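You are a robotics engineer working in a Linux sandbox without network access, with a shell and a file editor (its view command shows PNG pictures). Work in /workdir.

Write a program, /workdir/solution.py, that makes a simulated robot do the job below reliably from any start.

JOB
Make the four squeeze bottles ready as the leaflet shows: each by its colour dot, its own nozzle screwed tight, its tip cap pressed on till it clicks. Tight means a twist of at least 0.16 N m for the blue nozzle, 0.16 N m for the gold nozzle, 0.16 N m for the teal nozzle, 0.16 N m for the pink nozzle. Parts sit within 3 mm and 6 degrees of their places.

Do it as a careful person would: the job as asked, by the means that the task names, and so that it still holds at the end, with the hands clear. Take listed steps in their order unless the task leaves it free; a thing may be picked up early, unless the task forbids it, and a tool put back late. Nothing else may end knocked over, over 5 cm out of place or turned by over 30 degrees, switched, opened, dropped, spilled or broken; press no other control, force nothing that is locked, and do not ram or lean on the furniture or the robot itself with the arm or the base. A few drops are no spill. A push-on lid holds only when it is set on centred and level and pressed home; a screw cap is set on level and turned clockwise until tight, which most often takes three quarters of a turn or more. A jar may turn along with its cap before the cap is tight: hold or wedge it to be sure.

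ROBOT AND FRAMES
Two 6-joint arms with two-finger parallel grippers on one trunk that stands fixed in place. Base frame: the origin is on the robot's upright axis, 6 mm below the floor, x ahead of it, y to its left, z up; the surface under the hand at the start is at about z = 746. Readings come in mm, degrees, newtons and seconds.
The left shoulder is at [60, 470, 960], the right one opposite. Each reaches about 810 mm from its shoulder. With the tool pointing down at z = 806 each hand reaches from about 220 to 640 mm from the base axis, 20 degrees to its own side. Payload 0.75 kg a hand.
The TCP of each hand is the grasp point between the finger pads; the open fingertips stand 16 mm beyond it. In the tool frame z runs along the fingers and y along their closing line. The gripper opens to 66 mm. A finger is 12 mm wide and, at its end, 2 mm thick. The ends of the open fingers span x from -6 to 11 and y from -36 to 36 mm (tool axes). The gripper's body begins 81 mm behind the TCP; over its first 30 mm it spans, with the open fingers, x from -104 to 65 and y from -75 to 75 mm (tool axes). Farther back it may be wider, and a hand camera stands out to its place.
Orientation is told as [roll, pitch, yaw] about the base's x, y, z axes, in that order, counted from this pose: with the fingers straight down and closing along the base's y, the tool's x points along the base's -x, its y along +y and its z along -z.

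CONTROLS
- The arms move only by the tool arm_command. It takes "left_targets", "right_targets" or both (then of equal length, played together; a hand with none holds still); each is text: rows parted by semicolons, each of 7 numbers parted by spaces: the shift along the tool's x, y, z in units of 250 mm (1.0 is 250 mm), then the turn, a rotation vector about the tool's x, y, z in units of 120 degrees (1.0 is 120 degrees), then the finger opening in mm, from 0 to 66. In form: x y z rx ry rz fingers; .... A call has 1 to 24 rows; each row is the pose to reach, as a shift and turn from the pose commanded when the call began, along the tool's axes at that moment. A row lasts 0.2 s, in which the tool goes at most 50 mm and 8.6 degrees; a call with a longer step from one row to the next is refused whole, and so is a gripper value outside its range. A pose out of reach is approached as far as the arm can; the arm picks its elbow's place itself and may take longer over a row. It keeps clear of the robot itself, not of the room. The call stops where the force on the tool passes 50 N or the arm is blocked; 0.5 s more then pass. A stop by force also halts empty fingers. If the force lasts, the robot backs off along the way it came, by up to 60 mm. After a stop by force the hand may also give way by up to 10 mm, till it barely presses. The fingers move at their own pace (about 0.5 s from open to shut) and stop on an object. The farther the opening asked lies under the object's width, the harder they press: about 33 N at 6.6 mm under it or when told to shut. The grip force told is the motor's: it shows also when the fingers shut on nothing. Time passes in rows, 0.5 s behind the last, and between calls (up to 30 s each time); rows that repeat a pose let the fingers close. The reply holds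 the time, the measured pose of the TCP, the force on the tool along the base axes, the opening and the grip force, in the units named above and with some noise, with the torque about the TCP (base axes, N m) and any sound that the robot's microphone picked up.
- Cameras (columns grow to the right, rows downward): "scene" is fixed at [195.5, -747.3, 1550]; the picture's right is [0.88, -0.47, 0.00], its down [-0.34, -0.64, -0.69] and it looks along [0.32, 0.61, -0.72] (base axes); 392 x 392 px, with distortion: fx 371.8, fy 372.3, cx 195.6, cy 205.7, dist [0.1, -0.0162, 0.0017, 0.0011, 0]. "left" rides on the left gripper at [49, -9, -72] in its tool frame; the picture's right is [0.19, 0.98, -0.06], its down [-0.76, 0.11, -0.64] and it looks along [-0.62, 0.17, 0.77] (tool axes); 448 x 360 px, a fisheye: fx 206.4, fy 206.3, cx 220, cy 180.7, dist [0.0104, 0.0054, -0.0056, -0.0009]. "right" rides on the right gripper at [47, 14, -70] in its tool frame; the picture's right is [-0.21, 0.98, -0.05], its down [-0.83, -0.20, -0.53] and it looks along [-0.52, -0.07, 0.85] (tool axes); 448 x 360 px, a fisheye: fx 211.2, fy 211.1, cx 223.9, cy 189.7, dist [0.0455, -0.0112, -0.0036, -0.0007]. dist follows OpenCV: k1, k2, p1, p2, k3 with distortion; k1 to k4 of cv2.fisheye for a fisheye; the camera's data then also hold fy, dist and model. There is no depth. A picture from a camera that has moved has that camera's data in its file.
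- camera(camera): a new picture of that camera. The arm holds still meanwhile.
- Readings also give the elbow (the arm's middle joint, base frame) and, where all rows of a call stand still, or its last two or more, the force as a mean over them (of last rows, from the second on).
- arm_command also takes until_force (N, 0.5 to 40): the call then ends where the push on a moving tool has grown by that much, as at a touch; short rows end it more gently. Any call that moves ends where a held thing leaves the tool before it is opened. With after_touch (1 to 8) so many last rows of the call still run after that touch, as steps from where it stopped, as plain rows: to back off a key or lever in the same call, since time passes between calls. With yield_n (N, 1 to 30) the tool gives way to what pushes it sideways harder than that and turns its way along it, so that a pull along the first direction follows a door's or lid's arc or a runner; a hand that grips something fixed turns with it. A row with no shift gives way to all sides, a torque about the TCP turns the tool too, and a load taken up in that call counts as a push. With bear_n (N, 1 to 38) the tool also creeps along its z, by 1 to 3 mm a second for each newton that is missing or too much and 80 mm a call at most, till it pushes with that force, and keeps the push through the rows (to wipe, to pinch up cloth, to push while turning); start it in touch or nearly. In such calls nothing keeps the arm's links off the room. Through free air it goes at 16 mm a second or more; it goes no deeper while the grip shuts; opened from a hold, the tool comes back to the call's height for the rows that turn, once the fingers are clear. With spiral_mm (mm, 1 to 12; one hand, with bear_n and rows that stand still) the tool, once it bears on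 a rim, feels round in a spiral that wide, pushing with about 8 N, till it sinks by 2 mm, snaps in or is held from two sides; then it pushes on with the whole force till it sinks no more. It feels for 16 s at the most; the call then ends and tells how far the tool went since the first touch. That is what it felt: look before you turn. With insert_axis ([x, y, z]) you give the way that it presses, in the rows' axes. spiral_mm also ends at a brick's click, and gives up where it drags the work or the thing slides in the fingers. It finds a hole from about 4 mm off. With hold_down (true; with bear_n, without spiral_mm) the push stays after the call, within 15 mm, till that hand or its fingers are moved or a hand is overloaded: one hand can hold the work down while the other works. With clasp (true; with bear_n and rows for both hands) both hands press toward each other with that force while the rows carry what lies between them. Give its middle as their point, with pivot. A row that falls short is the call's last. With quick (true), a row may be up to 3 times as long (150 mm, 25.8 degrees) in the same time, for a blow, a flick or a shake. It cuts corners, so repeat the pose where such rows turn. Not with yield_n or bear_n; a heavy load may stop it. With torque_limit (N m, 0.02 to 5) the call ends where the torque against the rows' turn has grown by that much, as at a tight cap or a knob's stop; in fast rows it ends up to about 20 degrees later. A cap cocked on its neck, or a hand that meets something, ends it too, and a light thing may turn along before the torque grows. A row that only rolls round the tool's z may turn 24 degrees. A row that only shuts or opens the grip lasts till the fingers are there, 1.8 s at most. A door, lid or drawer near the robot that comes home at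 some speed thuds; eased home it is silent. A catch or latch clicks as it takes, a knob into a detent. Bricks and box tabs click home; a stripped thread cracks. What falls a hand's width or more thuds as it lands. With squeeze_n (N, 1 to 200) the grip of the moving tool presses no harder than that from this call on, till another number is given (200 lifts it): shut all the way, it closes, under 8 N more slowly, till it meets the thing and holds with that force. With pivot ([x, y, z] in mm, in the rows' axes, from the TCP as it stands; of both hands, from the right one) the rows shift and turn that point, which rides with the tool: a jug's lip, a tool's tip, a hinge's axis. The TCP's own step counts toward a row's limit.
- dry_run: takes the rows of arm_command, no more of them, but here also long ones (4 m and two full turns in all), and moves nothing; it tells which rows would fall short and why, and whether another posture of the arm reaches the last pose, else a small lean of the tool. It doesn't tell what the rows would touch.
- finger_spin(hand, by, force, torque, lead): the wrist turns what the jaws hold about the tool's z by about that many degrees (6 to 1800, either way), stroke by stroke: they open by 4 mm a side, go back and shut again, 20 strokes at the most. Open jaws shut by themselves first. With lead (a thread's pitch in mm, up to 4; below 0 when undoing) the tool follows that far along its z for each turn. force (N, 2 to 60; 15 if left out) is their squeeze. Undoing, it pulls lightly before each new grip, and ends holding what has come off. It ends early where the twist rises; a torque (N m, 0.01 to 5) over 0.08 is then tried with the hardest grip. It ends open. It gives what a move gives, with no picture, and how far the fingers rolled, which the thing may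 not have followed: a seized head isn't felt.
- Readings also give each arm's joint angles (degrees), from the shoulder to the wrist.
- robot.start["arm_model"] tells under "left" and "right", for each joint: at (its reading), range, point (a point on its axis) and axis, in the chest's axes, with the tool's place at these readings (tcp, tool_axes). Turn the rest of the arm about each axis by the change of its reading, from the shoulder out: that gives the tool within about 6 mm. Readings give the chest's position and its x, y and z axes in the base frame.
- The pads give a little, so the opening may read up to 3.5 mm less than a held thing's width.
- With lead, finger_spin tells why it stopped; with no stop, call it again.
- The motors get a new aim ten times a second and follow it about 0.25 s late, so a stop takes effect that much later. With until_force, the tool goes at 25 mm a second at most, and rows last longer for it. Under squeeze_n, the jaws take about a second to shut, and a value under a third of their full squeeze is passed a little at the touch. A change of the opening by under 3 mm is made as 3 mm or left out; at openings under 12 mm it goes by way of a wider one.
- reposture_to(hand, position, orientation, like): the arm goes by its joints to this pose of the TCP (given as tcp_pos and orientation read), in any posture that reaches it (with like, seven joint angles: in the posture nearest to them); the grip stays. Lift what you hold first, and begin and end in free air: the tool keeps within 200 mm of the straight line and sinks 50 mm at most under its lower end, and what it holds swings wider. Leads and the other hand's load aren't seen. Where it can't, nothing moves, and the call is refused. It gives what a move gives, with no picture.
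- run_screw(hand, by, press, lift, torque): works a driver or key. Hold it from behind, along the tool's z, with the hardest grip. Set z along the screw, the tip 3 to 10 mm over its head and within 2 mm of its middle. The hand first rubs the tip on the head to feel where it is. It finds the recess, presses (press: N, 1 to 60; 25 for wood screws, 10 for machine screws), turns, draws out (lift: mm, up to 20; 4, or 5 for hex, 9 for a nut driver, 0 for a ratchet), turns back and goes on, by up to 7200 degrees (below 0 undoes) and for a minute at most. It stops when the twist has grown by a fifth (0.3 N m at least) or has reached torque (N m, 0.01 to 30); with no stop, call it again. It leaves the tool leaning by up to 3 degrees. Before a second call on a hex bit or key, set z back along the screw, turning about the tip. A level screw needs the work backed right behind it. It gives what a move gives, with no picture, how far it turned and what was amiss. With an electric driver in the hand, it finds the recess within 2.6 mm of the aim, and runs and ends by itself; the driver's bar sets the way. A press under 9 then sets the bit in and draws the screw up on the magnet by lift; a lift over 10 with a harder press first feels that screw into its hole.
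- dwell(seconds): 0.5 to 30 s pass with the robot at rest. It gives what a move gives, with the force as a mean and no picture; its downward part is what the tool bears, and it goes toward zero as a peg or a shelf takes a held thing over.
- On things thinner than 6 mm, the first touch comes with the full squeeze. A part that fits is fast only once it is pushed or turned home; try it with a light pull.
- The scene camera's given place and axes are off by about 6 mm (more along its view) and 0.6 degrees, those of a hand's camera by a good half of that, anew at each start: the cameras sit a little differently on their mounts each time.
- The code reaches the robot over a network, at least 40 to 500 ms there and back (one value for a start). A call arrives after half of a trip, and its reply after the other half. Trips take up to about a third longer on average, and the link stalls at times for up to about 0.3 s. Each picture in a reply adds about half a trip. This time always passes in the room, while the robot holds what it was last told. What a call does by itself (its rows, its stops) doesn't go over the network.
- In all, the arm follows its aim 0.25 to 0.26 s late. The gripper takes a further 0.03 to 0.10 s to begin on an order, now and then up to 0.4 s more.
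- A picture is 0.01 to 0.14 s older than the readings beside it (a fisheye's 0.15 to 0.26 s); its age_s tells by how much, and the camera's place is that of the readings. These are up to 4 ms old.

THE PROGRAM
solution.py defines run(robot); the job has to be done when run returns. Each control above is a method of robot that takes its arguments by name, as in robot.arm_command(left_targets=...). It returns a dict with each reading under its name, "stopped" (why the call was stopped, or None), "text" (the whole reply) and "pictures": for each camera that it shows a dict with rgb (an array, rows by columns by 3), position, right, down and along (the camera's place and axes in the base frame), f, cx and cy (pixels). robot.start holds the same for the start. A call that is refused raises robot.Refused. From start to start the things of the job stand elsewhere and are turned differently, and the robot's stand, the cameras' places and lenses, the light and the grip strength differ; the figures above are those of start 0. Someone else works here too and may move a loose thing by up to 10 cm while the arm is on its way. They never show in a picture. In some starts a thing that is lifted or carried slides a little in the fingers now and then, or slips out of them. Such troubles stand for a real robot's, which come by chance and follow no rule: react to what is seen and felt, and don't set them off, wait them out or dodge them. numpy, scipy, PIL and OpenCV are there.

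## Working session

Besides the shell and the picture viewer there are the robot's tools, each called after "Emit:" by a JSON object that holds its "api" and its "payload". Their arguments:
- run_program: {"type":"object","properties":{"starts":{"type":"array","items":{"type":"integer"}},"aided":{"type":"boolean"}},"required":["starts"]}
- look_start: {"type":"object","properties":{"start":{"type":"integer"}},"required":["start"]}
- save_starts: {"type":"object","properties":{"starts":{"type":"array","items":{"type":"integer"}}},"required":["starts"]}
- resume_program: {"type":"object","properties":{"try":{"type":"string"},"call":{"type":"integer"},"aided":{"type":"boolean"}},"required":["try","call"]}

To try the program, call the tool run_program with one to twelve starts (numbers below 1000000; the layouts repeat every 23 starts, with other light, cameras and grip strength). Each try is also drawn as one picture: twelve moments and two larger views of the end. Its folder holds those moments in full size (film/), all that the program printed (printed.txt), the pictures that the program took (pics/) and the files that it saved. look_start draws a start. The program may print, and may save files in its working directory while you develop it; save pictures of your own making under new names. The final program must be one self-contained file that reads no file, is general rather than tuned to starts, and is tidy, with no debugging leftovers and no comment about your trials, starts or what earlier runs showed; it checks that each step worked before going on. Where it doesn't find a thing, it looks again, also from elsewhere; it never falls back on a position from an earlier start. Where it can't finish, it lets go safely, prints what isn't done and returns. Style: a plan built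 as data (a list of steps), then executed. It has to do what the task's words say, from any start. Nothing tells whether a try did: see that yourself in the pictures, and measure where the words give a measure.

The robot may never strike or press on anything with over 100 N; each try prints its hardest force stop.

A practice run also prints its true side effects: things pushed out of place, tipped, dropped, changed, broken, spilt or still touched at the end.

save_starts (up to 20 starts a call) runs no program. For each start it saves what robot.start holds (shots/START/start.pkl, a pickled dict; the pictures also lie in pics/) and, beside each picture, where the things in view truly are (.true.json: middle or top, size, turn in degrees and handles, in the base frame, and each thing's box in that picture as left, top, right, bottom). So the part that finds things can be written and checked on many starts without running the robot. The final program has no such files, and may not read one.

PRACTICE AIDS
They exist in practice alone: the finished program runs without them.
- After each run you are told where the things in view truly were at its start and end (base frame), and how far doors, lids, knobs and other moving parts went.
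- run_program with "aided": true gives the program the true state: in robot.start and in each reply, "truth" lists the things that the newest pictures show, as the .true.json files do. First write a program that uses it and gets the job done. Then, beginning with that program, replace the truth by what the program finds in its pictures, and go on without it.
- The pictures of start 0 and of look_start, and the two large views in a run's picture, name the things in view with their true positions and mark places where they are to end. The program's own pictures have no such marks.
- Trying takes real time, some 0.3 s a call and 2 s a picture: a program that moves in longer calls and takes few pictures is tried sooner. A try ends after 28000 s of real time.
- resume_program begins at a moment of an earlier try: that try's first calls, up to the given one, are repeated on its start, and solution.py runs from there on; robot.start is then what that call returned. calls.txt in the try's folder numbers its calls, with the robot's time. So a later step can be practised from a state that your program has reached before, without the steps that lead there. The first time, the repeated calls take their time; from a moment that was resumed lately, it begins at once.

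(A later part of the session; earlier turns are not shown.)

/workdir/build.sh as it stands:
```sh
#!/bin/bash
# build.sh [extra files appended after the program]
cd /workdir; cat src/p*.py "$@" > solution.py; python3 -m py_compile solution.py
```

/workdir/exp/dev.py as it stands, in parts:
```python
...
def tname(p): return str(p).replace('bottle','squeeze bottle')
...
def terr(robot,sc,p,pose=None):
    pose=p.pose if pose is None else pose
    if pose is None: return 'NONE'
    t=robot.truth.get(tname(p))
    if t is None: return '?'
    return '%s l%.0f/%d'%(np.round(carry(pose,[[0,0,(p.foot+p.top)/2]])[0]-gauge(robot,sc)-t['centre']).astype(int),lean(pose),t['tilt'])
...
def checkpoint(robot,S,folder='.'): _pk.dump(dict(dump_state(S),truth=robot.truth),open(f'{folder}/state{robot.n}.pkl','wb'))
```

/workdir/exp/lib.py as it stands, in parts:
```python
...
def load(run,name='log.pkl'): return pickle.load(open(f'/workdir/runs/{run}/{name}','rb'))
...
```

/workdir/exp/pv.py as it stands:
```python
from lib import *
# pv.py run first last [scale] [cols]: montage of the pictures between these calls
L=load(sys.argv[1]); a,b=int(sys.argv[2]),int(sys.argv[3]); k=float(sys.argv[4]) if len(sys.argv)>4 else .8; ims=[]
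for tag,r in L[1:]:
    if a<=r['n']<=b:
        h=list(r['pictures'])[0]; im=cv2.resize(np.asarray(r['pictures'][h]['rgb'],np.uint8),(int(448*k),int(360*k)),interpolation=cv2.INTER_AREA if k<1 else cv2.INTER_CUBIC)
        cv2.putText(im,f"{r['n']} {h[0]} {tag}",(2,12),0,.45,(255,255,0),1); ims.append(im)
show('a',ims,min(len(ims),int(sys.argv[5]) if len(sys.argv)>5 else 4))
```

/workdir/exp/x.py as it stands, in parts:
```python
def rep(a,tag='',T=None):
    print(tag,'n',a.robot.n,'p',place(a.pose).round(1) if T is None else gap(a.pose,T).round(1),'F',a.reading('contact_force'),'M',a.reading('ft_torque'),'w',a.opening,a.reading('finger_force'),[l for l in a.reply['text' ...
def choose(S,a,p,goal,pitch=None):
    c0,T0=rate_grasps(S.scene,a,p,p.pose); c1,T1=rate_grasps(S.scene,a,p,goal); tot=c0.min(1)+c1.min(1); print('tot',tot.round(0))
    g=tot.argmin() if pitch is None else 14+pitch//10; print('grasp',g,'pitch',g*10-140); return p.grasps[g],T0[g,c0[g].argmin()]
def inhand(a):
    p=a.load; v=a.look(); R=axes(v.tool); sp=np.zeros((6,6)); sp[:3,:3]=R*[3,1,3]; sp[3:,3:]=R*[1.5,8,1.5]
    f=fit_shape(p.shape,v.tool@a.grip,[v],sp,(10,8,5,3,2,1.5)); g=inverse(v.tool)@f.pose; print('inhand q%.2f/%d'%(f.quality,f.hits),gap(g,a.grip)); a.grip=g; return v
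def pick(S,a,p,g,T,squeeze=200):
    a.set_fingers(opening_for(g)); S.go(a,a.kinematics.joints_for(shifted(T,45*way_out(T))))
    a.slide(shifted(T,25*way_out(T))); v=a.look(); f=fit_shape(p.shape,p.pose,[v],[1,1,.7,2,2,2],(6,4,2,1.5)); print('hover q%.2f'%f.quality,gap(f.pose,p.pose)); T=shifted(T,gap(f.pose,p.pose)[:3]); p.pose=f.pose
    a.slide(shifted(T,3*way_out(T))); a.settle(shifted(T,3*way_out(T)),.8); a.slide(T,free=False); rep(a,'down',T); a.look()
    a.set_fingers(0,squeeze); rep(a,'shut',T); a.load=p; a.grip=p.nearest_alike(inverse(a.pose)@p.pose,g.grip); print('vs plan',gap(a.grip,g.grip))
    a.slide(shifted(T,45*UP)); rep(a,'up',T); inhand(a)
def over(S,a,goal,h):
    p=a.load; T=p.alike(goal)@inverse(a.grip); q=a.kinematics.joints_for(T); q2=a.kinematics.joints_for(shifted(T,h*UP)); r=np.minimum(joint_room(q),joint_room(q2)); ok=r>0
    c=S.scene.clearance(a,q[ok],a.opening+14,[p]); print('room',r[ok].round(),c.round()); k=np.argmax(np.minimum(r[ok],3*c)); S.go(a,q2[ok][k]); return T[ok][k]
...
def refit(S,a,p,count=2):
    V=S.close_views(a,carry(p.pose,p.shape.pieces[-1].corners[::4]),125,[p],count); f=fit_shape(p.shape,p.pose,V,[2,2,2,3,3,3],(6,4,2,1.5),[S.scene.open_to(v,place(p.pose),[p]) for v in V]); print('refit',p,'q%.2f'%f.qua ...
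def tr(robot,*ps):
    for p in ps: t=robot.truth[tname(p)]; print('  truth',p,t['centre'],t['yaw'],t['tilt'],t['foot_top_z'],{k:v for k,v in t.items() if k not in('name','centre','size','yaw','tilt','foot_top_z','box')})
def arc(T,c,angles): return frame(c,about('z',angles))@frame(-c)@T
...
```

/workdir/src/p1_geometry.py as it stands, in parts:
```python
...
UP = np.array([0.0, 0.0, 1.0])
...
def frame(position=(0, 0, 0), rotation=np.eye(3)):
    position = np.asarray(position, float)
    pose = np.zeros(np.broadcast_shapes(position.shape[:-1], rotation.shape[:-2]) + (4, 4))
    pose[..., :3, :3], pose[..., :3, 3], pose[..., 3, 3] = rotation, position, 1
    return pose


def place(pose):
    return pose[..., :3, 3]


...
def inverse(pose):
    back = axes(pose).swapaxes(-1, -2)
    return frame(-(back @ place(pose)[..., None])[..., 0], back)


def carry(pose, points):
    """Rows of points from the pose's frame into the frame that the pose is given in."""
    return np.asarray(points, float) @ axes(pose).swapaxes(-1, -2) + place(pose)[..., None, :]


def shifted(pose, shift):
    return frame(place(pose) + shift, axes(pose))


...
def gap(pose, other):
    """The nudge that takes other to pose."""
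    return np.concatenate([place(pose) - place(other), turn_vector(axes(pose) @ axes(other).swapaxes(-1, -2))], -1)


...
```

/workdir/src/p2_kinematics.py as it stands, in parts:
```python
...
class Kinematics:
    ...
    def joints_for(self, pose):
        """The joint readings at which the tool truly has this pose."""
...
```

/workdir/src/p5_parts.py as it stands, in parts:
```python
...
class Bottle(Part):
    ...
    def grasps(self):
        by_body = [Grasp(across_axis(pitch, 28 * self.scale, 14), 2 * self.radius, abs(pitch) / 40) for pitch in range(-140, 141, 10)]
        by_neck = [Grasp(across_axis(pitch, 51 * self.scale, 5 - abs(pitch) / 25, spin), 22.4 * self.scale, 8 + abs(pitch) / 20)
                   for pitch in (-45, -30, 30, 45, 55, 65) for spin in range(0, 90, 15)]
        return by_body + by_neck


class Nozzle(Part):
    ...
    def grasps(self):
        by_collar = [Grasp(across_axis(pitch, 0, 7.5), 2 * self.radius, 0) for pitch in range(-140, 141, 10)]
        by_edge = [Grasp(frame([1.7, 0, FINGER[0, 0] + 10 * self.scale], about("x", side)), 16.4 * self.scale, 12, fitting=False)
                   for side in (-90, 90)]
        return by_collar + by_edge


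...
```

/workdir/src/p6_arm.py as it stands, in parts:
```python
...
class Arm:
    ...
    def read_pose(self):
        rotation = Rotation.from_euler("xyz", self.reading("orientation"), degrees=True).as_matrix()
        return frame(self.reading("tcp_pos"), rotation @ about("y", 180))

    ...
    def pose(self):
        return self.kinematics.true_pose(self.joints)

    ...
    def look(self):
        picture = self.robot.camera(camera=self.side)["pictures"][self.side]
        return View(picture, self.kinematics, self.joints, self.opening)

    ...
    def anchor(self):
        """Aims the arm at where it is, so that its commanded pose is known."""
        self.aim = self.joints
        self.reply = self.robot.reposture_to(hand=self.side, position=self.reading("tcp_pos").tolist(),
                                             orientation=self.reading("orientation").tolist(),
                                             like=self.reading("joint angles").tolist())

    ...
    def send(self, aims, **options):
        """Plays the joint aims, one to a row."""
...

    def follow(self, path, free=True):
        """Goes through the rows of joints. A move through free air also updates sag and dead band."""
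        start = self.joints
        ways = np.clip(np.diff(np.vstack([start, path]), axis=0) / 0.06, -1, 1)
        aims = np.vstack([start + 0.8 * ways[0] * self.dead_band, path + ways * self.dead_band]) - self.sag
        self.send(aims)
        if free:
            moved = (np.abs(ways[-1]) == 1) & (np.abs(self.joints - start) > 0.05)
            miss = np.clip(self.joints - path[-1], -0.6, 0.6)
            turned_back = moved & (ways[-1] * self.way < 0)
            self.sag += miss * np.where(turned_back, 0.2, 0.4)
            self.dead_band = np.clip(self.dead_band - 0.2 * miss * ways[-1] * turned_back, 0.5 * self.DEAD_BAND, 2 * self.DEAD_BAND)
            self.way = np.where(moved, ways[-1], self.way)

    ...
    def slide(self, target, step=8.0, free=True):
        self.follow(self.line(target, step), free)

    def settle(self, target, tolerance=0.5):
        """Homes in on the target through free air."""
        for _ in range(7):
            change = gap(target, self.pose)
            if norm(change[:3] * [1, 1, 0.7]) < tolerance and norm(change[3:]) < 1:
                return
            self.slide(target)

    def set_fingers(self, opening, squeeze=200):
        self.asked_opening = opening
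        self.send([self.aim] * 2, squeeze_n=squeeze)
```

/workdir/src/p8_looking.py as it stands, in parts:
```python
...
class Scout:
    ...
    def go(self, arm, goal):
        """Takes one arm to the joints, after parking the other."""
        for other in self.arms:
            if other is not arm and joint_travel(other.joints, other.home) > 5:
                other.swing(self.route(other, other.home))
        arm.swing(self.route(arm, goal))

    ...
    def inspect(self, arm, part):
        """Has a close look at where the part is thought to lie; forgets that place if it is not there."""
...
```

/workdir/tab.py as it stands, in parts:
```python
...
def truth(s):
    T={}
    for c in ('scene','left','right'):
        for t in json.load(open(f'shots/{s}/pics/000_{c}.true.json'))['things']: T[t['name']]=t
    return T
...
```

Emit:
{"api": "resume_program", "payload": {"try": "017_start5", "call": 277, "aided": true}}

```text
start 5: the program ran to its end; ended at 653 s after 59 calls; force stops 0; side effects: sq nozzle teal is still touched; picture: runs/018_start5/film.png
truly, at the start (base frame, mm): squeeze bottle holder middle [467.0, -100.0, 769.0], turned -93.0 degrees; blue squeeze bottle middle [509.0, 341.0, 807.0], turned -178.0 degrees; gold squeeze bottle middle [608.0, 135.0, 807.0], turned 152.0 degrees; teal squeeze bottle middle [407.0, 131.0, 797.0], turned -53.0 degrees; pink squeeze bottle middle [549.0, 200.0, 807.0], turned 22.0 degrees; blue nozzle middle [462.0, -557.0, 773.0], turned 78.0 degrees; gold nozzle middle [437.0, -435.0, 773.0], turned 49.0 degrees; teal nozzle middle [508.0, -457.0, 773.0], turned -179.0 degrees; pink nozzle middle [543.0, -369.0, 773.0], turned 131.0 degrees; blue tip cap middle [257.0,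 -300.0, 755.0], turned 39.0 degrees; gold tip cap middle [297.0, -454.0, 765.0], turned 66.0 degrees; teal tip cap middle [334.0, -327.0, 765.0], turned -98.0 degrees; pink tip cap middle [341.0, -457.0, 765.0], turned 34.0 degrees; nozzle board middle [428.0, -430.0, 754.0], turned -103.0 degrees; bottle board middle [576.0, 216.0, 754.0], turned -118.0 degrees
truly, at the end (base frame, mm): squeeze bottle holder middle [466.0, -100.0, 769.0], turned -94.0 degrees; blue squeeze bottle middle [509.0, 341.0, 807.0], turned -178.0 degrees; gold squeeze bottle middle [608.0, 135.0, 807.0], turned 152.0 degrees; teal squeeze bottle middle [473.0, -131.0, 811.0], turned -4.0 degrees; pink squeeze bottle middle [549.0, 200.0, 807.0], turned 22.0 degrees; blue nozzle middle [465.0, -557.0, 773.0], turned -12.0 degrees; gold nozzle middle [434.0, -433.0, 773.0], turned 139.0 degrees; teal nozzle middle [474.0, -127.0, 867.0], turned -104.0 degrees; pink nozzle middle [545.0, -368.0, 773.0], turned 41.0 degrees; blue tip cap middle [257.0, -300.0, 755.0], turned 39.0 degrees; gold tip cap middle [296.0, -453.0, 765.0], turned 145.0 degrees; teal tip cap middle [333.0, -327.0, 765.0], turned 180.0 degrees; pink tip cap middle [341.0, -456.0, 765.0], turned 113.0 degrees; bottle rack leaflet middle [754.0, -173.0, 882.0], turned -104.0 degrees; nozzle board middle [428.0, -430.0, 754.0], turned -103.0 degrees; bottle board middle [576.0, 216.0, 754.0], turned -118.0 degrees
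-90 0
-30 n 278 p [-0.8 -1.   0.5  0.2 -0.7  0.6] F [12.3  4.2  1. ] M [-0.01  0.04  0.26] w 28.3 18.6 [] 
-60 n 279 p [-0.7 -1.6  0.2 -0.3 -1.   0.3] F [10.6  3.   0. ] M [-0.02  0.02  0.23] w 28.3 18.4 [] 
-90 n 280 p [-1.  -3.3  0.5 -0.3 -0.6  0.4] F [ 9.5  4.6 -0.3] M [ 0.09 -0.06  0.19] w 28.3 18.7 [] 
[([472.0, -134.0, 868.0], 127.0, 0), ([472.0, -134.0, 809.0], -4.0, 0), ([467.0, -100.0, 769.0], -94.0, 0)]
-30 n 293 p [-0.8 -0.7  0.9 -0.  -0.5  0.4] F [12.6  4.1 -0.7] M [-0.07  0.04  0.23] w 28.3 9.8 [] 
-60 n 294 p [-1.1 -1.5  0.6 -0.4 -0.7  0.6] F [11.   4.8  0.4] M [ 0.05 -0.02  0.24] w 28.3 9.3 [] 
-90 n 295 p [-1.  -2.7  0.2 -0.4 -0.3  0.2] F [ 9.6  6.  -1.3] M [ 0.16 -0.08  0.18] w 28.3 9.8 [] 
[([472.0, -133.0, 867.0], 38.0, 0), ([472.0, -133.0, 809.0], -5.0, 0), ([467.0, -100.0, 769.0], -94.0, 0)]
-30 n 309 p [-0.9 -0.7 -1.1  0.  -0.3  0.6] F [14.3  4.8  0.2] M [-0.02  0.02  0.24] w 28.3 10.0 [] 
-60 n 310 p [-0.4 -1.3 -1.3  0.  -0.4 -0.2] F [9.5 2.5 0.6] M [-0.1   0.12  0.24] w 28.3 9.8 [] 
-90 n 311 p [-0.7 -2.7 -1.1 -0.1 -0.2  0.3] F [ 9.6  5.3 -0.4] M [ 0.09 -0.11  0.14] w 28.3 9.9 [] 
[([473.0, -133.0, 866.0], -50.0, 0), ([473.0, -133.0, 809.0], -5.0, 0), ([467.0, -100.0, 769.0], -94.0, 0)]
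-30 n 321 p [-0.7 -1.5 -1.9 -0.1 -0.3  0.3] F [14.6  3.5 -0.3] M [-0.05  0.03  0.24] w 28.3 9.7 [] 
-60 n 322 p [-2.4 -2.7 -2.3 -0.6 -1.   0.6] F [ 9.6  1.6 -0.3] M [-0.04  0.05  0.53] w 28.5 10.3 [] 
-90 n 323 p [-2.9 -1.3 -1.7 -0.8 -0.6  0.6] F [9.8 5.8 0.2] M [-0.1  -0.08  0.32] w 28.3 10.4 [] 
[([471.0, -133.0, 866.0], -107.0, 0), ([471.0, -133.0, 809.0], -7.0, 0), ([466.0, -100.0, 769.0], -94.0, 0)]
n 336
```

```bash
cd /workdir; ls runs/018_start5/ | tr '\n' ' '; cat > exp/e3.py <<'E'
FROM=('018_start5',314)
def body(robot,S,sc):
    a=S.arms[1]; b=sc.parts[Bottle,'teal']; p=sc.parts[Nozzle,'teal']; H=type('H',(),{'__str__':lambda s:'bottle holder'})(); a.load=None
    def tt(): a.look(); print([(t['centre'],t['yaw'],t['tilt']) for t in (robot.truth[tname(x)] for x in (p,b,H))])
    p.pose=frame(place(a.pose@p.grasps[19].grip)); a.slide(shifted(a.pose,50*UP)); refit(S,a,p)
    c=place(p.pose); T=frame(c)@inverse(p.grasps[14].grip); T=arc(T,c,np.arange(0,360,10)); q=a.kinematics.joints_for(T); T=T[np.argmin(abs(q[:,5]+120))]
    S.go(a,a.kinematics.joints_for(shifted(T,50*UP))); a.slide(T); a.settle(T); a.set_fingers(0); checkpoint(robot,S); tt(); now=0
    for lim in (.05,.1,.15,.2,.3,.45,.6):
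        T0=a.pose
        try: a.send(a.aim+np.outer(np.arange(1,25)*3,[0,0,0,0,0,1]),torque_limit=lim)
        except Setback as e: pass
        rep(a,lim,T0); tt()
    print(a.reply['text'][:200])
E
./build.sh exp/dev.py exp/x.py exp/e3.py
```

```text
calls.txt film film.png log.pkl moves.pkl pics printed.txt solution.py state277.pkl state283.pkl state298.pkl state314.pkl state326.pkl state336.pkl 
```

Emit:
{"api": "resume_program", "payload": {"try": "018_start5", "call": 314, "aided": true}}

```text
start 5: the program ran to its end; ended at 657 s after 28 calls; force stops 0; side effects: sq nozzle teal is still touched; picture: runs/019_start5/film.png
truly, at the start (base frame, mm): squeeze bottle holder middle [467.0, -100.0, 769.0], turned -93.0 degrees; blue squeeze bottle middle [509.0, 341.0, 807.0], turned -178.0 degrees; gold squeeze bottle middle [608.0, 135.0, 807.0], turned 152.0 degrees; teal squeeze bottle middle [407.0, 131.0, 797.0], turned -53.0 degrees; pink squeeze bottle middle [549.0, 200.0, 807.0], turned 22.0 degrees; blue nozzle middle [462.0, -557.0, 773.0], turned 78.0 degrees; gold nozzle middle [437.0, -435.0, 773.0], turned 49.0 degrees; teal nozzle middle [508.0, -457.0, 773.0], turned -179.0 degrees; pink nozzle middle [543.0, -369.0, 773.0], turned 131.0 degrees; blue tip cap middle [257.0, -300.0, 755.0], turned 39.0 degrees; gold tip cap middle [297.0, -454.0, 765.0], turned 66.0 degrees; teal tip cap middle [334.0, -327.0, 765.0], turned -98.0 degrees; pink tip cap middle [341.0, -457.0, 765.0], turned 34.0 degrees; nozzle board middle [428.0, -430.0, 754.0], turned -103.0 degrees; bottle board middle [576.0, 216.0, 754.0], turned -118.0 degrees
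truly, at the end (base frame, mm): squeeze bottle holder middle [481.0, -104.0, 769.0], turned -136.0 degrees; blue squeeze bottle middle [509.0, 341.0, 807.0], turned -178.0 degrees; gold squeeze bottle middle [608.0, 135.0, 807.0], turned 152.0 degrees; teal squeeze bottle middle [463.0, -133.0, 810.0], turned -47.0 degrees; pink squeeze bottle middle [549.0, 200.0, 807.0], turned 22.0 degrees; blue nozzle middle [465.0, -557.0, 773.0], turned -12.0 degrees; gold nozzle middle [434.0, -433.0, 773.0], turned 139.0 degrees; teal nozzle middle [463.0, -133.0, 867.0], turned -147.0 degrees; pink nozzle middle [545.0, -368.0, 773.0], turned 41.0 degrees; blue tip cap middle [257.0, -300.0, 755.0], turned 39.0 degrees; gold tip cap middle [296.0, -453.0, 765.0], turned 145.0 degrees; teal tip cap middle [333.0, -327.0, 765.0], turned 180.0 degrees; pink tip cap middle [341.0, -456.0, 765.0], turned 113.0 degrees; bottle rack leaflet middle [754.0, -173.0, 882.0], turned -104.0 degrees; nozzle board middle [428.0, -430.0, 754.0], turned -103.0 degrees; bottle board middle [576.0, 216.0, 754.0], turned -118.0 degrees
 ([467.0, -100.0, 769.0], -94.0, 0)]
0.05 n 329 p [ -0.4   1.8   0.7   0.   -0.2 -34.2] F [-1.   0.  -0.2] M [ 0.    0.01 -0.03] w 28.3 32.7 [] stopped in row 13 (right hand): the torque grew by the amount asked; the commanded pose is now the measured one
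[([471.0, -135.0, 868.0], -83.0, 1), ([472.0, -133.0, 811.0], -5.0, 1), ([467.0, -100.0, 769.0], -94.0, 0)]
0.1 n 331 p [-0.1  0.4  0.   0.1 -0.1 -6. ] F [-2.3 -1.3 -0.1] M [ 0.05 -0.12 -0.02] w 28.3 32.8 [] stopped in row 4 (right hand): the torque grew by the amount asked; the commanded pose is now the measured one
[([471.0, -134.0, 868.0], -89.0, 1), ([472.0, -133.0, 811.0], -4.0, 1), ([467.0, -100.0, 769.0], -94.0, 0)]
0.15 n 333 p [-0.2 -0.  -0.7 -0.   0.  -5. ] F [-0.7 -0.6  0.4] M [ 0.    0.   -0.05] w 28.3 33.0 [] stopped in row 4 (right hand): the torque grew by the amount asked; the commanded pose is now the measured one
[([471.0, -134.0, 867.0], -94.0, 1), ([472.0, -133.0, 811.0], -4.0, 1), ([467.0, -100.0, 769.0], -94.0, 0)]
0.2 n 335 p [-0.2  0.2 -0.5 -0.  -0.1 -4.6] F [-2.2 -1.5 -0.7] M [ 0.   -0.04 -0.04] w 28.3 32.8 [] stopped in row 4 (right hand): the torque grew by the amount asked; the commanded pose is now the measured one
[([470.0, -134.0, 867.0], -99.0, 1), ([471.0, -133.0, 810.0], -4.0, 1), ([466.0, -100.0, 769.0], -94.0, 0)]
0.3 n 337 p [-0.4  0.3  0.1 -0.1  0.  -8. ] F [-1.1 -0.8 -0.3] M [ 0.03 -0.03 -0.06] w 28.1 32.6 [] stopped in row 4 (right hand): the torque grew by the amount asked; the commanded pose is now the measured one
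[([469.0, -134.0, 867.0], -106.0, 1), ([471.0, -134.0, 810.0], -6.0, 1), ([466.0, -100.0, 769.0], -95.0, 0)]
0.45 n 339 p [-0.8  0.2  0.  -0.1 -0.1 -7.1] F [-1.4 -1.3  0.2] M [ 0.04 -0.03 -0.01] w 28.1 31.7 [] stopped in row 4 (right hand): the torque grew by the amount asked; the commanded pose is now the measured one
[([469.0, -134.0, 867.0], -112.0, 0), ([469.0, -134.0, 810.0], -11.0, 0), ([466.0, -101.0, 769.0], -99.0, 0)]
0.6 n 341 p [ -2.9   1.2  -0.5   0.1  -0.3 -49.9] F [-3.  -1.8 -0.5] M [ 0.05 -0.11 -0.03] w 27.6 31.1 [] stopped in row 19 (right hand): the torque grew by the amount asked; the commanded pose is now the measured one
[([463.0, -133.0, 867.0], -147.0, 0), ([463.0, -133.0, 810.0], -47.0, 0), ([481.0, -104.0, 769.0], -136.0, 0)]
t: 656.8
left_tcp_pos: [329.8, 470.0, 1022.4]
left_orientation: [-0.1, -0.7, -0.3]
left_contact_force: [-1.8, -0.4, -1.6]
left_ft_torque: [-0.04, -0.08, 0.01]
left_grip_width: 66.0
left_finger_force: 
n 342
```

```bash
cd /workdir; cat > exp/e3.py <<'E'
FROM=('018_start5',314)
def body(robot,S,sc):
    a=S.arms[1]; b=sc.parts[Bottle,'teal']; p=sc.parts[Nozzle,'teal']; H=type('H',(),{'__str__':lambda s:'bottle holder'})(); a.load=None
    def tt(): a.look(); print([(t['centre'],t['yaw'],t['tilt']) for t in (robot.truth[tname(x)] for x in (p,b,H))])
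    T=a.pose; c=place(T@p.grasps[19].grip)+[1.5,1.5,0]; T=shifted(T,[1.5,1.5,0]); P=arc(T,c,np.linspace(0,90,30)); a.follow(a.kinematics.joints_for(P[1:])); a.settle(P[-1],.8); a.set_fingers(0,20)
    now=90
    for lim in (.1,.22,.22):
        try: a.follow(a.kinematics.joints_for(shifted(arc(T,c,np.arange(now,0,-3)[1:]),-2*UP)),False,torque_limit=lim)
        except Setback: pass
        rep(a,lim,T); now=gap(a.pose,T)[5]; tt()
    a.set_fingers(44); p.pose=frame(place(a.pose@p.grasps[19].grip)); a.slide(shifted(a.pose,50*UP)); a.anchor(); a.set_fingers(66); refit(S,a,p,3); print(terr(robot,sc,p)); n=p
    p=sc.parts[Cap,'teal']; S.inspect(a,p); print(terr(robot,sc,p)); checkpoint(robot,S)
    goal=frame(carry(n.pose,[[0,0,22.6*p.scale-p.foot]])[0]); g,T=choose(S,a,p,goal); pick(S,a,p,g,T)
    T=over(S,a,goal,50); a.slide(shifted(T,20*UP)); a.settle(shifted(T,16*UP)); rep(a,'hover',T); inhand(a); tr(robot,n,p); checkpoint(robot,S)
    for h in (11,7,3,0,-4,-8,-12,-16): a.slide(shifted(T,h*UP),4,False); rep(a,h,T)
    inhand(a); tr(robot,n,p,H)
E
python3 - <<'E'
s=open('/workdir/src/p6_arm.py').read()
s=s.replace("def follow(self, path, free=True):","def follow(self, path, free=True, **options):").replace("        self.send(aims)\n","        self.send(aims, **options)\n")
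open('/workdir/src/p6_arm.py','w').write(s)
s=open('/workdir/exp/x.py').read()
s=s.replace("[l for l in a.reply['text'].split('\\n') if 'sound' in l.lower() or 'click' in l.lower() or 'heard' in l.lower()],a.reply['stopped'] or '')","[l[:70] for l in a.reply['text'].split('\\n') if not l.startswith(('t:','left','right','chest'))])")
open('/workdir/exp/x.py','w').write(s)
E
./build.sh exp/dev.py exp/x.py exp/e3.py
```

```text
(no output)
```

Emit:
{"api": "resume_program", "payload": {"try": "018_start5", "call": 314, "aided": true}}

```text
start 5: the program crashed; ended at 635 s after 12 calls; force stops 0; side effects: sq nozzle teal is still touched; picture: runs/020_start5/film.png
truly, at the start (base frame, mm): squeeze bottle holder middle [467.0, -100.0, 769.0], turned -93.0 degrees; blue squeeze bottle middle [509.0, 341.0, 807.0], turned -178.0 degrees; gold squeeze bottle middle [608.0, 135.0, 807.0], turned 152.0 degrees; teal squeeze bottle middle [407.0, 131.0, 797.0], turned -53.0 degrees; pink squeeze bottle middle [549.0, 200.0, 807.0], turned 22.0 degrees; blue nozzle middle [462.0, -557.0, 773.0], turned 78.0 degrees; gold nozzle middle [437.0, -435.0, 773.0], turned 49.0 degrees; teal nozzle middle [508.0, -457.0, 773.0], turned -179.0 degrees; pink nozzle middle [543.0, -369.0, 773.0], turned 131.0 degrees; blue tip cap middle [257.0, -300.0, 755.0], turned 39.0 degrees; gold tip cap middle [297.0, -454.0, 765.0], turned 66.0 degrees; teal tip cap middle [334.0, -327.0, 765.0], turned -98.0 degrees; pink tip cap middle [341.0, -457.0, 765.0], turned 34.0 degrees; nozzle board middle [428.0, -430.0, 754.0], turned -103.0 degrees; bottle board middle [576.0, 216.0, 754.0], turned -118.0 degrees
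truly, at the end (base frame, mm): squeeze bottle holder middle [480.0, -96.0, 769.0], turned -112.0 degrees; blue squeeze bottle middle [509.0, 341.0, 807.0], turned -178.0 degrees; gold squeeze bottle middle [608.0, 135.0, 807.0], turned 152.0 degrees; teal squeeze bottle middle [476.0, -129.0, 809.0], turned -25.0 degrees; pink squeeze bottle middle [549.0, 200.0, 807.0], turned 22.0 degrees; blue nozzle middle [465.0, -557.0, 773.0], turned -12.0 degrees; gold nozzle middle [434.0, -433.0, 773.0], turned 139.0 degrees; teal nozzle middle [476.0, -129.0, 866.0], turned -125.0 degrees; pink nozzle middle [545.0, -368.0, 773.0], turned 41.0 degrees; blue tip cap middle [257.0, -300.0, 755.0], turned 39.0 degrees; gold tip cap middle [296.0, -453.0, 765.0], turned 145.0 degrees; teal tip cap middle [333.0, -327.0, 765.0], turned 180.0 degrees; pink tip cap middle [341.0, -456.0, 765.0], turned 113.0 degrees; bottle rack leaflet middle [754.0, -173.0, 882.0], turned -104.0 degrees; nozzle board middle [428.0, -430.0, 754.0], turned -103.0 degrees; bottle board middle [576.0, 216.0, 754.0], turned -118.0 degrees
0.1 n 323 p [-2.4  0.9  1.9 -0.6 -1.   4.3] F [ 9.2  5.8 -1. ] M [ 0.14 -0.08  0.53] w 28.5 20.2 []
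[([474.0, -130.0, 866.0], -123.0, 0), ([474.0, -129.0, 809.0], -23.0, 0), ([478.0, -96.0, 769.0], -110.0, 0)]
0.22 n 325 p [-1.5  1.7  1.6 -0.4 -1.2  2.3] F [1.5 0.4 3.2] M [-0.04  0.02  0.59] w 28.5 20.2 []
[([476.0, -129.0, 866.0], -125.0, 0), ([476.0, -129.0, 809.0], -25.0, 0), ([480.0, -96.0, 769.0], -112.0, 0)]
n 326
Traceback (most recent call last):
  File "solution.py", line 1278, in run
    try: body(robot,S,S.scene)
         ~~~~^^^^^^^^^^^^^^^^^
  File "solution.py", line 1295, in body
    try: a.follow(a.kinematics.joints_for(shifted(arc(T,c,np.arange(now,0,-3)[1:]),-2*UP)),False,torque_limit=lim)
         ~~~~~~~~^^^^^^^^^^^^^^^^^^^^^^^^^^^^^^^^^^^^^^^^^^^^^^^^^^^^^^^^^^^^^^^^^^^^^^^^^^^^^^^^^^^^^^^^^^^^^^^^^
  File "solution.py", line 840, in follow
    aims = np.vstack([start + 0.8 * ways[0] * self.dead_band, path + ways * self.dead_band]) - self.sag
                                    ~~~~^^^
IndexError: index 0 is out of bounds for axis 0 with size 0
```

```bash
cd /workdir && python3 - <<'E'
s=open('/workdir/exp/e3.py').read()
s=s.replace("""    for lim in (.1,.22,.22):
        try: a.follow(a.kinematics.joints_for(shifted(arc(T,c,np.arange(now,0,-3)[1:]),-2*UP)),False,torque_limit=lim)
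""","""    for lim in (.03,.05,.1,.15,.2):
        if now<33: break
        P=a.kinematics.joints_for(shifted(arc(T,c,np.arange(now,25,-3)[1:]),-2*UP)); w=np.clip(np.diff(np.vstack([a.joints,P]),axis=0)/.06,-1,1)
        try: a.send(P+w*a.dead_band-a.sag,torque_limit=lim)
""")
open('/workdir/exp/e3.py','w').write(s)
E
./build.sh exp/dev.py exp/x.py exp/e3.py
```

```text
(no output)
```

Emit:
{"api": "resume_program", "payload": {"try": "018_start5", "call": 314, "aided": true}}

```text
start 5: the program ran to its end; ended at 718 s after 68 calls; force stops 0; side effects: sq tip teal is still touched; picture: runs/021_start5/film.png
truly, at the start (base frame, mm): squeeze bottle holder middle [467.0, -100.0, 769.0], turned -93.0 degrees; blue squeeze bottle middle [509.0, 341.0, 807.0], turned -178.0 degrees; gold squeeze bottle middle [608.0, 135.0, 807.0], turned 152.0 degrees; teal squeeze bottle middle [407.0, 131.0, 797.0], turned -53.0 degrees; pink squeeze bottle middle [549.0, 200.0, 807.0], turned 22.0 degrees; blue nozzle middle [462.0, -557.0, 773.0], turned 78.0 degrees; gold nozzle middle [437.0, -435.0, 773.0], turned 49.0 degrees; teal nozzle middle [508.0, -457.0, 773.0], turned -179.0 degrees; pink nozzle middle [543.0, -369.0, 773.0], turned 131.0 degrees; blue tip cap middle [257.0, -300.0, 755.0], turned 39.0 degrees; gold tip cap middle [297.0, -454.0, 765.0], turned 66.0 degrees; teal tip cap middle [334.0, -327.0, 765.0], turned -98.0 degrees; pink tip cap middle [341.0, -457.0, 765.0], turned 34.0 degrees; nozzle board middle [428.0, -430.0, 754.0], turned -103.0 degrees; bottle board middle [576.0, 216.0, 754.0], turned -118.0 degrees
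truly, at the end (base frame, mm): squeeze bottle holder middle [468.0, -98.0, 769.0], turned -94.0 degrees; blue squeeze bottle middle [509.0, 341.0, 807.0], turned -178.0 degrees; gold squeeze bottle middle [608.0, 135.0, 807.0], turned 152.0 degrees; teal squeeze bottle middle [474.0, -132.0, 809.0], turned -5.0 degrees; pink squeeze bottle middle [549.0, 200.0, 807.0], turned 22.0 degrees; blue nozzle middle [465.0, -557.0, 773.0], turned -12.0 degrees; gold nozzle middle [434.0, -433.0, 773.0], turned 139.0 degrees; teal nozzle middle [475.0, -132.0, 866.0], turned -99.0 degrees; pink nozzle middle [545.0, -368.0, 773.0], turned 41.0 degrees; blue tip cap middle [257.0, -300.0, 755.0], turned 39.0 degrees; gold tip cap middle [296.0, -453.0, 765.0], turned 145.0 degrees; teal tip cap middle [475.0, -131.0, 886.0], turned 180.0 degrees; pink tip cap middle [341.0, -456.0, 765.0], turned 113.0 degrees; bottle rack leaflet middle [754.0, -173.0, 882.0], turned -104.0 degrees; nozzle board middle [428.0, -430.0, 754.0], turned -103.0 degrees; bottle board middle [576.0, 216.0, 754.0], turned -118.0 degrees
474.0, -131.0, 812.0], -5.0, 2), ([468.0, -99.0, 769.0], -94.0, 0)]
0.2 n 330 p [ 2.3 -2.7  3.  -0.6 -1.1 38.6] F [-6.6 -2.1 -0.2] M [ 0.06 -0.23 -0.17] w 28.3 19.1 ['stopped in row 3 (right hand): the torque grew by the amount asked; th']
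[([475.0, -131.0, 868.0], -100.0, 1), ([474.0, -131.0, 811.0], -5.0, 1), ([468.0, -98.0, 769.0], -94.0, 0)]
refit teal nozzle q0.15 [ 0.6   0.9  -0.73 -1.4  -3.52  0.11]
[1 2 8] l4/0
[1 2 0] l91/90
tot [inf inf inf inf inf inf 12. 12. 11. 12. 16. inf inf inf inf inf inf inf inf 11. 11. 12. 12. inf inf inf inf inf inf]
grasp 19 pitch 50
hover q0.89 [ 0.44  0.74 -0.99  0.56 -0.51  0.1 ]
down n 358 p [ 0.8 -0.1  0.6 -0.1 -0.1 -0.2] F [0.7 0.7 3.8] M [0.16 0.06 0.11] w 26.9 0.0 []
shut n 360 p [ 0.4 -0.1  0.1 -0.1 -0.1 -0.2] F [-2.2  0.6  3.9] M [ 0.08  0.01 -0.02] w 12.0 33.8 []
vs plan [ 0.06 -0.4   0.17  0.18  0.68 -0.22]
up n 361 p [-0.3 -0.6 47.   0.1 -0.3  0.1] F [-2.4 -0.1 -5.8] M [-0.12 -0.08 -0.13] w 12.0 32.9 []
inhand q0.83/23 [ 0.99  0.62 -0.59 -0.41 -1.75  0.45]
room [30. 19.  9.  1. 11. 21. 32. 39. 35. 30. 24. 18.  4. 19. 25. 31. 35. 40.] [6. 6. 6. 6. 6. 6. 6. 6. 6. 6. 6. 6. 6. 6. 6. 6. 6. 6.]
hover n 372 p [-0.2 -0.5 15.2 -0.3  0.1  0.1] F [ 7.5  9.1 -3.8] M [0.2  0.05 0.1 ] w 12.0 33.2 []
inhand q0.69/18 [-0.53 -0.1   1.   -0.24  1.98  0.31]
  truth teal nozzle [474.0, -132.0, 866.0] -99.0 0 [844.0, 888.0] {}
  truth teal tip cap [473.0, -133.0, 907.0] 180.0 0 [896.0, 917.0] {}
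11 n 374 p [-0.  -0.7 10.6 -0.1 -0.   0.1] F [-2.7 -1.7  2.5] M [-0.2  -0.04 -0.14] w 12.0 32.1 []
7 n 375 p [ 0.4  0.3  8.6 -0.  -0.1  0.4] F [-4.6 -4.6  0.8] M [-0.22 -0.04 -0.11] w 12.0 33.7 []
3 n 376 p [ 0.6  0.3  4.8  0.1 -0.1 -0. ] F [-1.1  0.1  2.4] M [-0.15 -0.08 -0.08] w 12.0 33.6 []
0 n 377 p [ 0.8  0.7  1.6  0.3 -0.1  0. ] F [1.1 2.4 3.7] M [-0.14  0.02 -0.16] w 12.0 32.7 []
-4 n 378 p [ 0.1 -0.  -2.2  0.4 -0.  -0.1] F [2.3 2.4 5. ] M [-0.12  0.08 -0.18] w 12.0 33.4 []
-8 n 379 p [-0.1 -0.3 -5.2  0.4 -0.2 -0.1] F [1.4 2.3 5.6] M [-0.11  0.03 -0.17] w 12.0 33.1 []
-12 n 380 p [ 1.8  0.8 -5.4  0.5 -0.8  0.3] F [-5.1 -4.7  7.2] M [-0.18  0.03 -0.25] w 12.0 32.7 []
-16 n 381 p [ 2.2  1.7 -5.2  0.8 -1.1  0.3] F [-1.8 -2.8 10.8] M [-0.02 -0.01  0.05] w 12.0 33.0 []
inhand q0.61/17 [ 2.68  0.68 -3.17 -0.09 -1.61  0.11]
  truth teal nozzle [475.0, -131.0, 866.0] -99.0 1 [844.0, 888.0] {}
  truth teal tip cap [475.0, -131.0, 886.0] 180.0 1 [876.0, 897.0] {}
  truth bottle holder [468.0, -98.0, 769.0] -94.0 0 [749.0, 788.0] {}
n 382
```

```bash
cd /workdir/exp; head -9 ../runs/021_start5/printed.txt | cut -c1-170; python3 pv.py 021_start5 336 382 .8; python3 -c "
from lib import *
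M=load('021_start5','moves.pkl'); print(set(k for m in M for k in m[3]))"
```

```text
0.03 n 322 p [ 3.3 -3.1  2.7 -0.1 -0.8 54. ] F [-10.4  -2.5  -0.1] M [ 0.02 -0.17 -0.23] w 28.3 18.2 ['stopped in row 13 (right hand): the torque grew by the amount asked
[([474.0, -131.0, 868.0], -85.0, 2), ([473.0, -132.0, 811.0], -5.0, 2), ([467.0, -100.0, 769.0], -94.0, 0)]
0.05 n 324 p [ 3.5 -2.3  5.7 -0.2 -0.7 52.4] F [-11.3  -3.3   1.3] M [ 0.05 -0.15 -0.23] w 28.1 18.9 ['stopped in row 3 (right hand): the torque grew by the amount asked;
[([474.0, -130.0, 870.0], -86.0, 2), ([473.0, -132.0, 814.0], -3.0, 2), ([467.0, -100.0, 769.0], -94.0, 0)]
0.1 n 326 p [ 4.1 -1.8  5.6 -0.1 -0.7 49.4] F [-10.8  -3.2   0.7] M [ 0.01 -0.17 -0.24] w 28.1 19.0 ['stopped in row 3 (right hand): the torque grew by the amount asked; 
[([475.0, -130.0, 870.0], -89.0, 2), ([474.0, -131.0, 814.0], -4.0, 2), ([468.0, -99.0, 769.0], -94.0, 0)]
0.15 n 328 p [ 2.9 -2.1  3.8 -0.5 -1.1 44.5] F [-9.3 -2.3 -0.2] M [ 0.04 -0.19 -0.17] w 28.3 18.7 ['stopped in row 3 (right hand): the torque grew by the amount asked; th
[([475.0, -130.0, 869.0], -94.0, 2), ([474.0, -131.0, 812.0], -5.0, 2), ([468.0, -99.0, 769.0], -94.0, 0)]
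0.2 n 330 p [ 2.3 -2.7  3.  -0.6 -1.1 38.6] F [-6.6 -2.1 -0.2] M [ 0.06 -0.23 -0.17] w 28.3 19.1 ['stopped in row 3 (right hand): the torque grew by the amount asked; th'
{'left_finger_force', 'left_ft_torque', 'left_mean force', 'chest axes', 'right_ft_torque', 'right_mean force', 'text', 'left_tcp_pos', 'right_tcp_pos', 'left_orientation', 'stopped', 'right_finger_force', "right joints allow a turn about the tool's z of", 't', 'right_orientation', 'chest position', 'left_elbow', 'left_grip_width', 'right_joint angles', 'right_contact_force', 'right_grip_width', 'left_contact_force', 'right_elbow', 'stopped in row 3 (right hand)', 'left_joint angles', 'stopped in row 13 (right hand)'}
```

View /workdir/v/a.png

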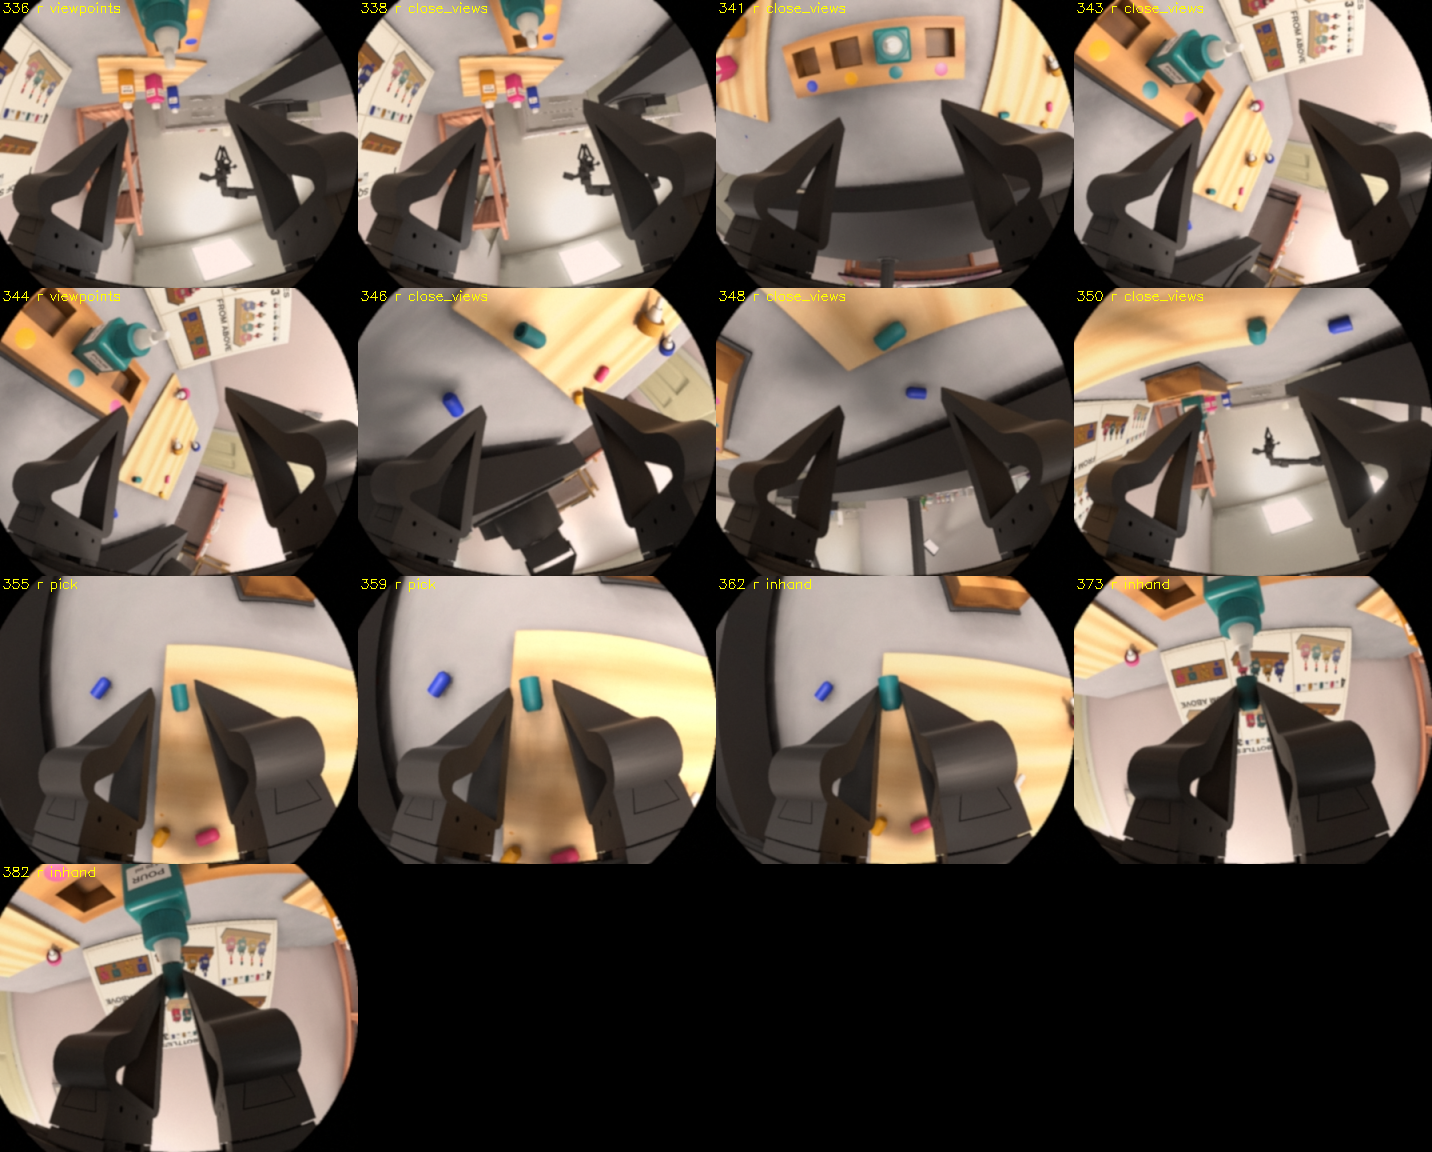

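```bash
cd /workdir; cat > exp/e3.py <<'E'
FROM=('021_start5',373)
def body(robot,S,sc):
    a=S.arms[1]; b=sc.parts[Bottle,'teal']; n=sc.parts[Nozzle,'teal']; p=sc.parts[Cap,'teal']; H=type('H',(),{'__str__':lambda s:'bottle holder'})()
    def tt(): a.look(); print([(t['centre'],t['yaw'],t['tilt']) for t in (robot.truth[tname(x)] for x in (p,n,H))])
    T=shifted(a.pose,-20.5*UP); a.slide(shifted(T,4*UP),4,False); rep(a,'on',T); tt()
    for F in (10,18,26,34):
        t=a.reply['t']
        try: a.send([a.aim]*6,bear_n=F,insert_axis=(-a.read_pose[2,:3]).tolist())
        except Setback: pass
        except robot.Refused as e:
            print(e)
            try: a.send([a.aim]*3,bear_n=F,spiral_mm=1,insert_axis=(-a.read_pose[2,:3]).tolist())
            except Setback: pass
        rep(a,(F,round(a.reply['t']-t)),T); tt()
E
sed -i 's/l\[:70\] for l in/l[:200] for l in/' exp/x.py; ./build.sh exp/dev.py exp/x.py exp/e3.py
```

```text
(no output)
```

Emit:
{"api": "resume_program", "payload": {"try": "021_start5", "call": 373, "aided": true}}

```text
start 5: the program ran to its end; ended at 718 s after 10 calls; force stops 0; side effects: sq tip teal is still touched; picture: runs/022_start5/film.png
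truly, at the start (base frame, mm): squeeze bottle holder middle [467.0, -100.0, 769.0], turned -93.0 degrees; blue squeeze bottle middle [509.0, 341.0, 807.0], turned -178.0 degrees; gold squeeze bottle middle [608.0, 135.0, 807.0], turned 152.0 degrees; teal squeeze bottle middle [407.0, 131.0, 797.0], turned -53.0 degrees; pink squeeze bottle middle [549.0, 200.0, 807.0], turned 22.0 degrees; blue nozzle middle [462.0, -557.0, 773.0], turned 78.0 degrees; gold nozzle middle [437.0, -435.0, 773.0], turned 49.0 degrees; teal nozzle middle [508.0, -457.0, 773.0], turned -179.0 degrees; pink nozzle middle [543.0, -369.0, 773.0], turned 131.0 degrees; blue tip cap middle [257.0, -300.0, 755.0], turned 39.0 degrees; gold tip cap middle [297.0, -454.0, 765.0], turned 66.0 degrees; teal tip cap middle [334.0, -327.0, 765.0], turned -98.0 degrees; pink tip cap middle [341.0, -457.0, 765.0], turned 34.0 degrees; nozzle board middle [428.0, -430.0, 754.0], turned -103.0 degrees; bottle board middle [576.0, 216.0, 754.0], turned -118.0 degrees
truly, at the end (base frame, mm): squeeze bottle holder middle [473.0, -95.0, 769.0], turned -94.0 degrees; blue squeeze bottle middle [509.0, 341.0, 807.0], turned -178.0 degrees; gold squeeze bottle middle [608.0, 135.0, 807.0], turned 152.0 degrees; teal squeeze bottle middle [480.0, -126.0, 810.0], turned -4.0 degrees; pink squeeze bottle middle [549.0, 200.0, 807.0], turned 22.0 degrees; blue nozzle middle [465.0, -557.0, 773.0], turned -12.0 degrees; gold nozzle middle [434.0, -433.0, 773.0], turned 139.0 degrees; teal nozzle middle [482.0, -124.0, 867.0], turned -98.0 degrees; pink nozzle middle [545.0, -368.0, 773.0], turned 41.0 degrees; blue tip cap middle [257.0, -300.0, 755.0], turned 39.0 degrees; gold tip cap middle [296.0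, -453.0, 765.0], turned 145.0 degrees; teal tip cap middle [483.0, -124.0, 886.0], turned -178.0 degrees; pink tip cap middle [341.0, -456.0, 765.0], turned 113.0 degrees; bottle rack leaflet middle [754.0, -173.0, 882.0], turned -104.0 degrees; nozzle board middle [428.0, -430.0, 754.0], turned -103.0 degrees; bottle board middle [576.0, 216.0, 754.0], turned -118.0 degrees
on n 374 p [0.2 0.8 5.7 0.2 0.  0.2] F [-0.2  1.6  4.8] M [-0.1   0.07 -0.15] w 12.0 32.7 []
[([473.0, -132.0, 892.0], 180.0, 0), ([473.0, -132.0, 866.0], -99.0, 0), ([468.0, -98.0, 769.0], -94.0, 0)]
(10, 2) n 376 p [ 3.   2.  -0.1  0.6 -1.3  0.5] F [ 0.   1.4 12.8] M [-0.18  0.01 -0.19] w 12.0 32.8 []
[([476.0, -131.0, 887.0], -180.0, 1), ([475.0, -131.0, 866.0], -99.0, 1), ([468.0, -98.0, 769.0], -94.0, 0)]
(18, 2) n 378 p [ 4.8  3.6 -0.6  1.  -2.1  0.9] F [-2.5  1.  20. ] M [-0.34  0.21 -0.2 ] w 12.0 32.8 ['heard: snap']
[([478.0, -129.0, 886.0], -179.0, 2), ([477.0, -129.0, 866.0], -99.0, 2), ([468.0, -98.0, 769.0], -94.0, 0)]
(26, 2) n 380 p [ 6.6  5.8 -0.9  1.6 -3.3  1.2] F [-5.4 -1.7 28.2] M [-0.48  0.17 -0.25] w 12.0 32.9 []
[([479.0, -127.0, 886.0], -179.0, 1), ([479.0, -127.0, 867.0], -98.0, 3), ([469.0, -98.0, 769.0], -94.0, 0)]
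(34, 2) n 382 p [ 9.9  8.2 -1.2  2.4 -4.8  1.5] F [-7.6 -5.7 37.8] M [-0.54  0.19 -0.33] w 12.2 32.6 []
[([483.0, -124.0, 886.0], -178.0, 1), ([482.0, -124.0, 867.0], -98.0, 3), ([473.0, -95.0, 769.0], -94.0, 0)]
n 383
```

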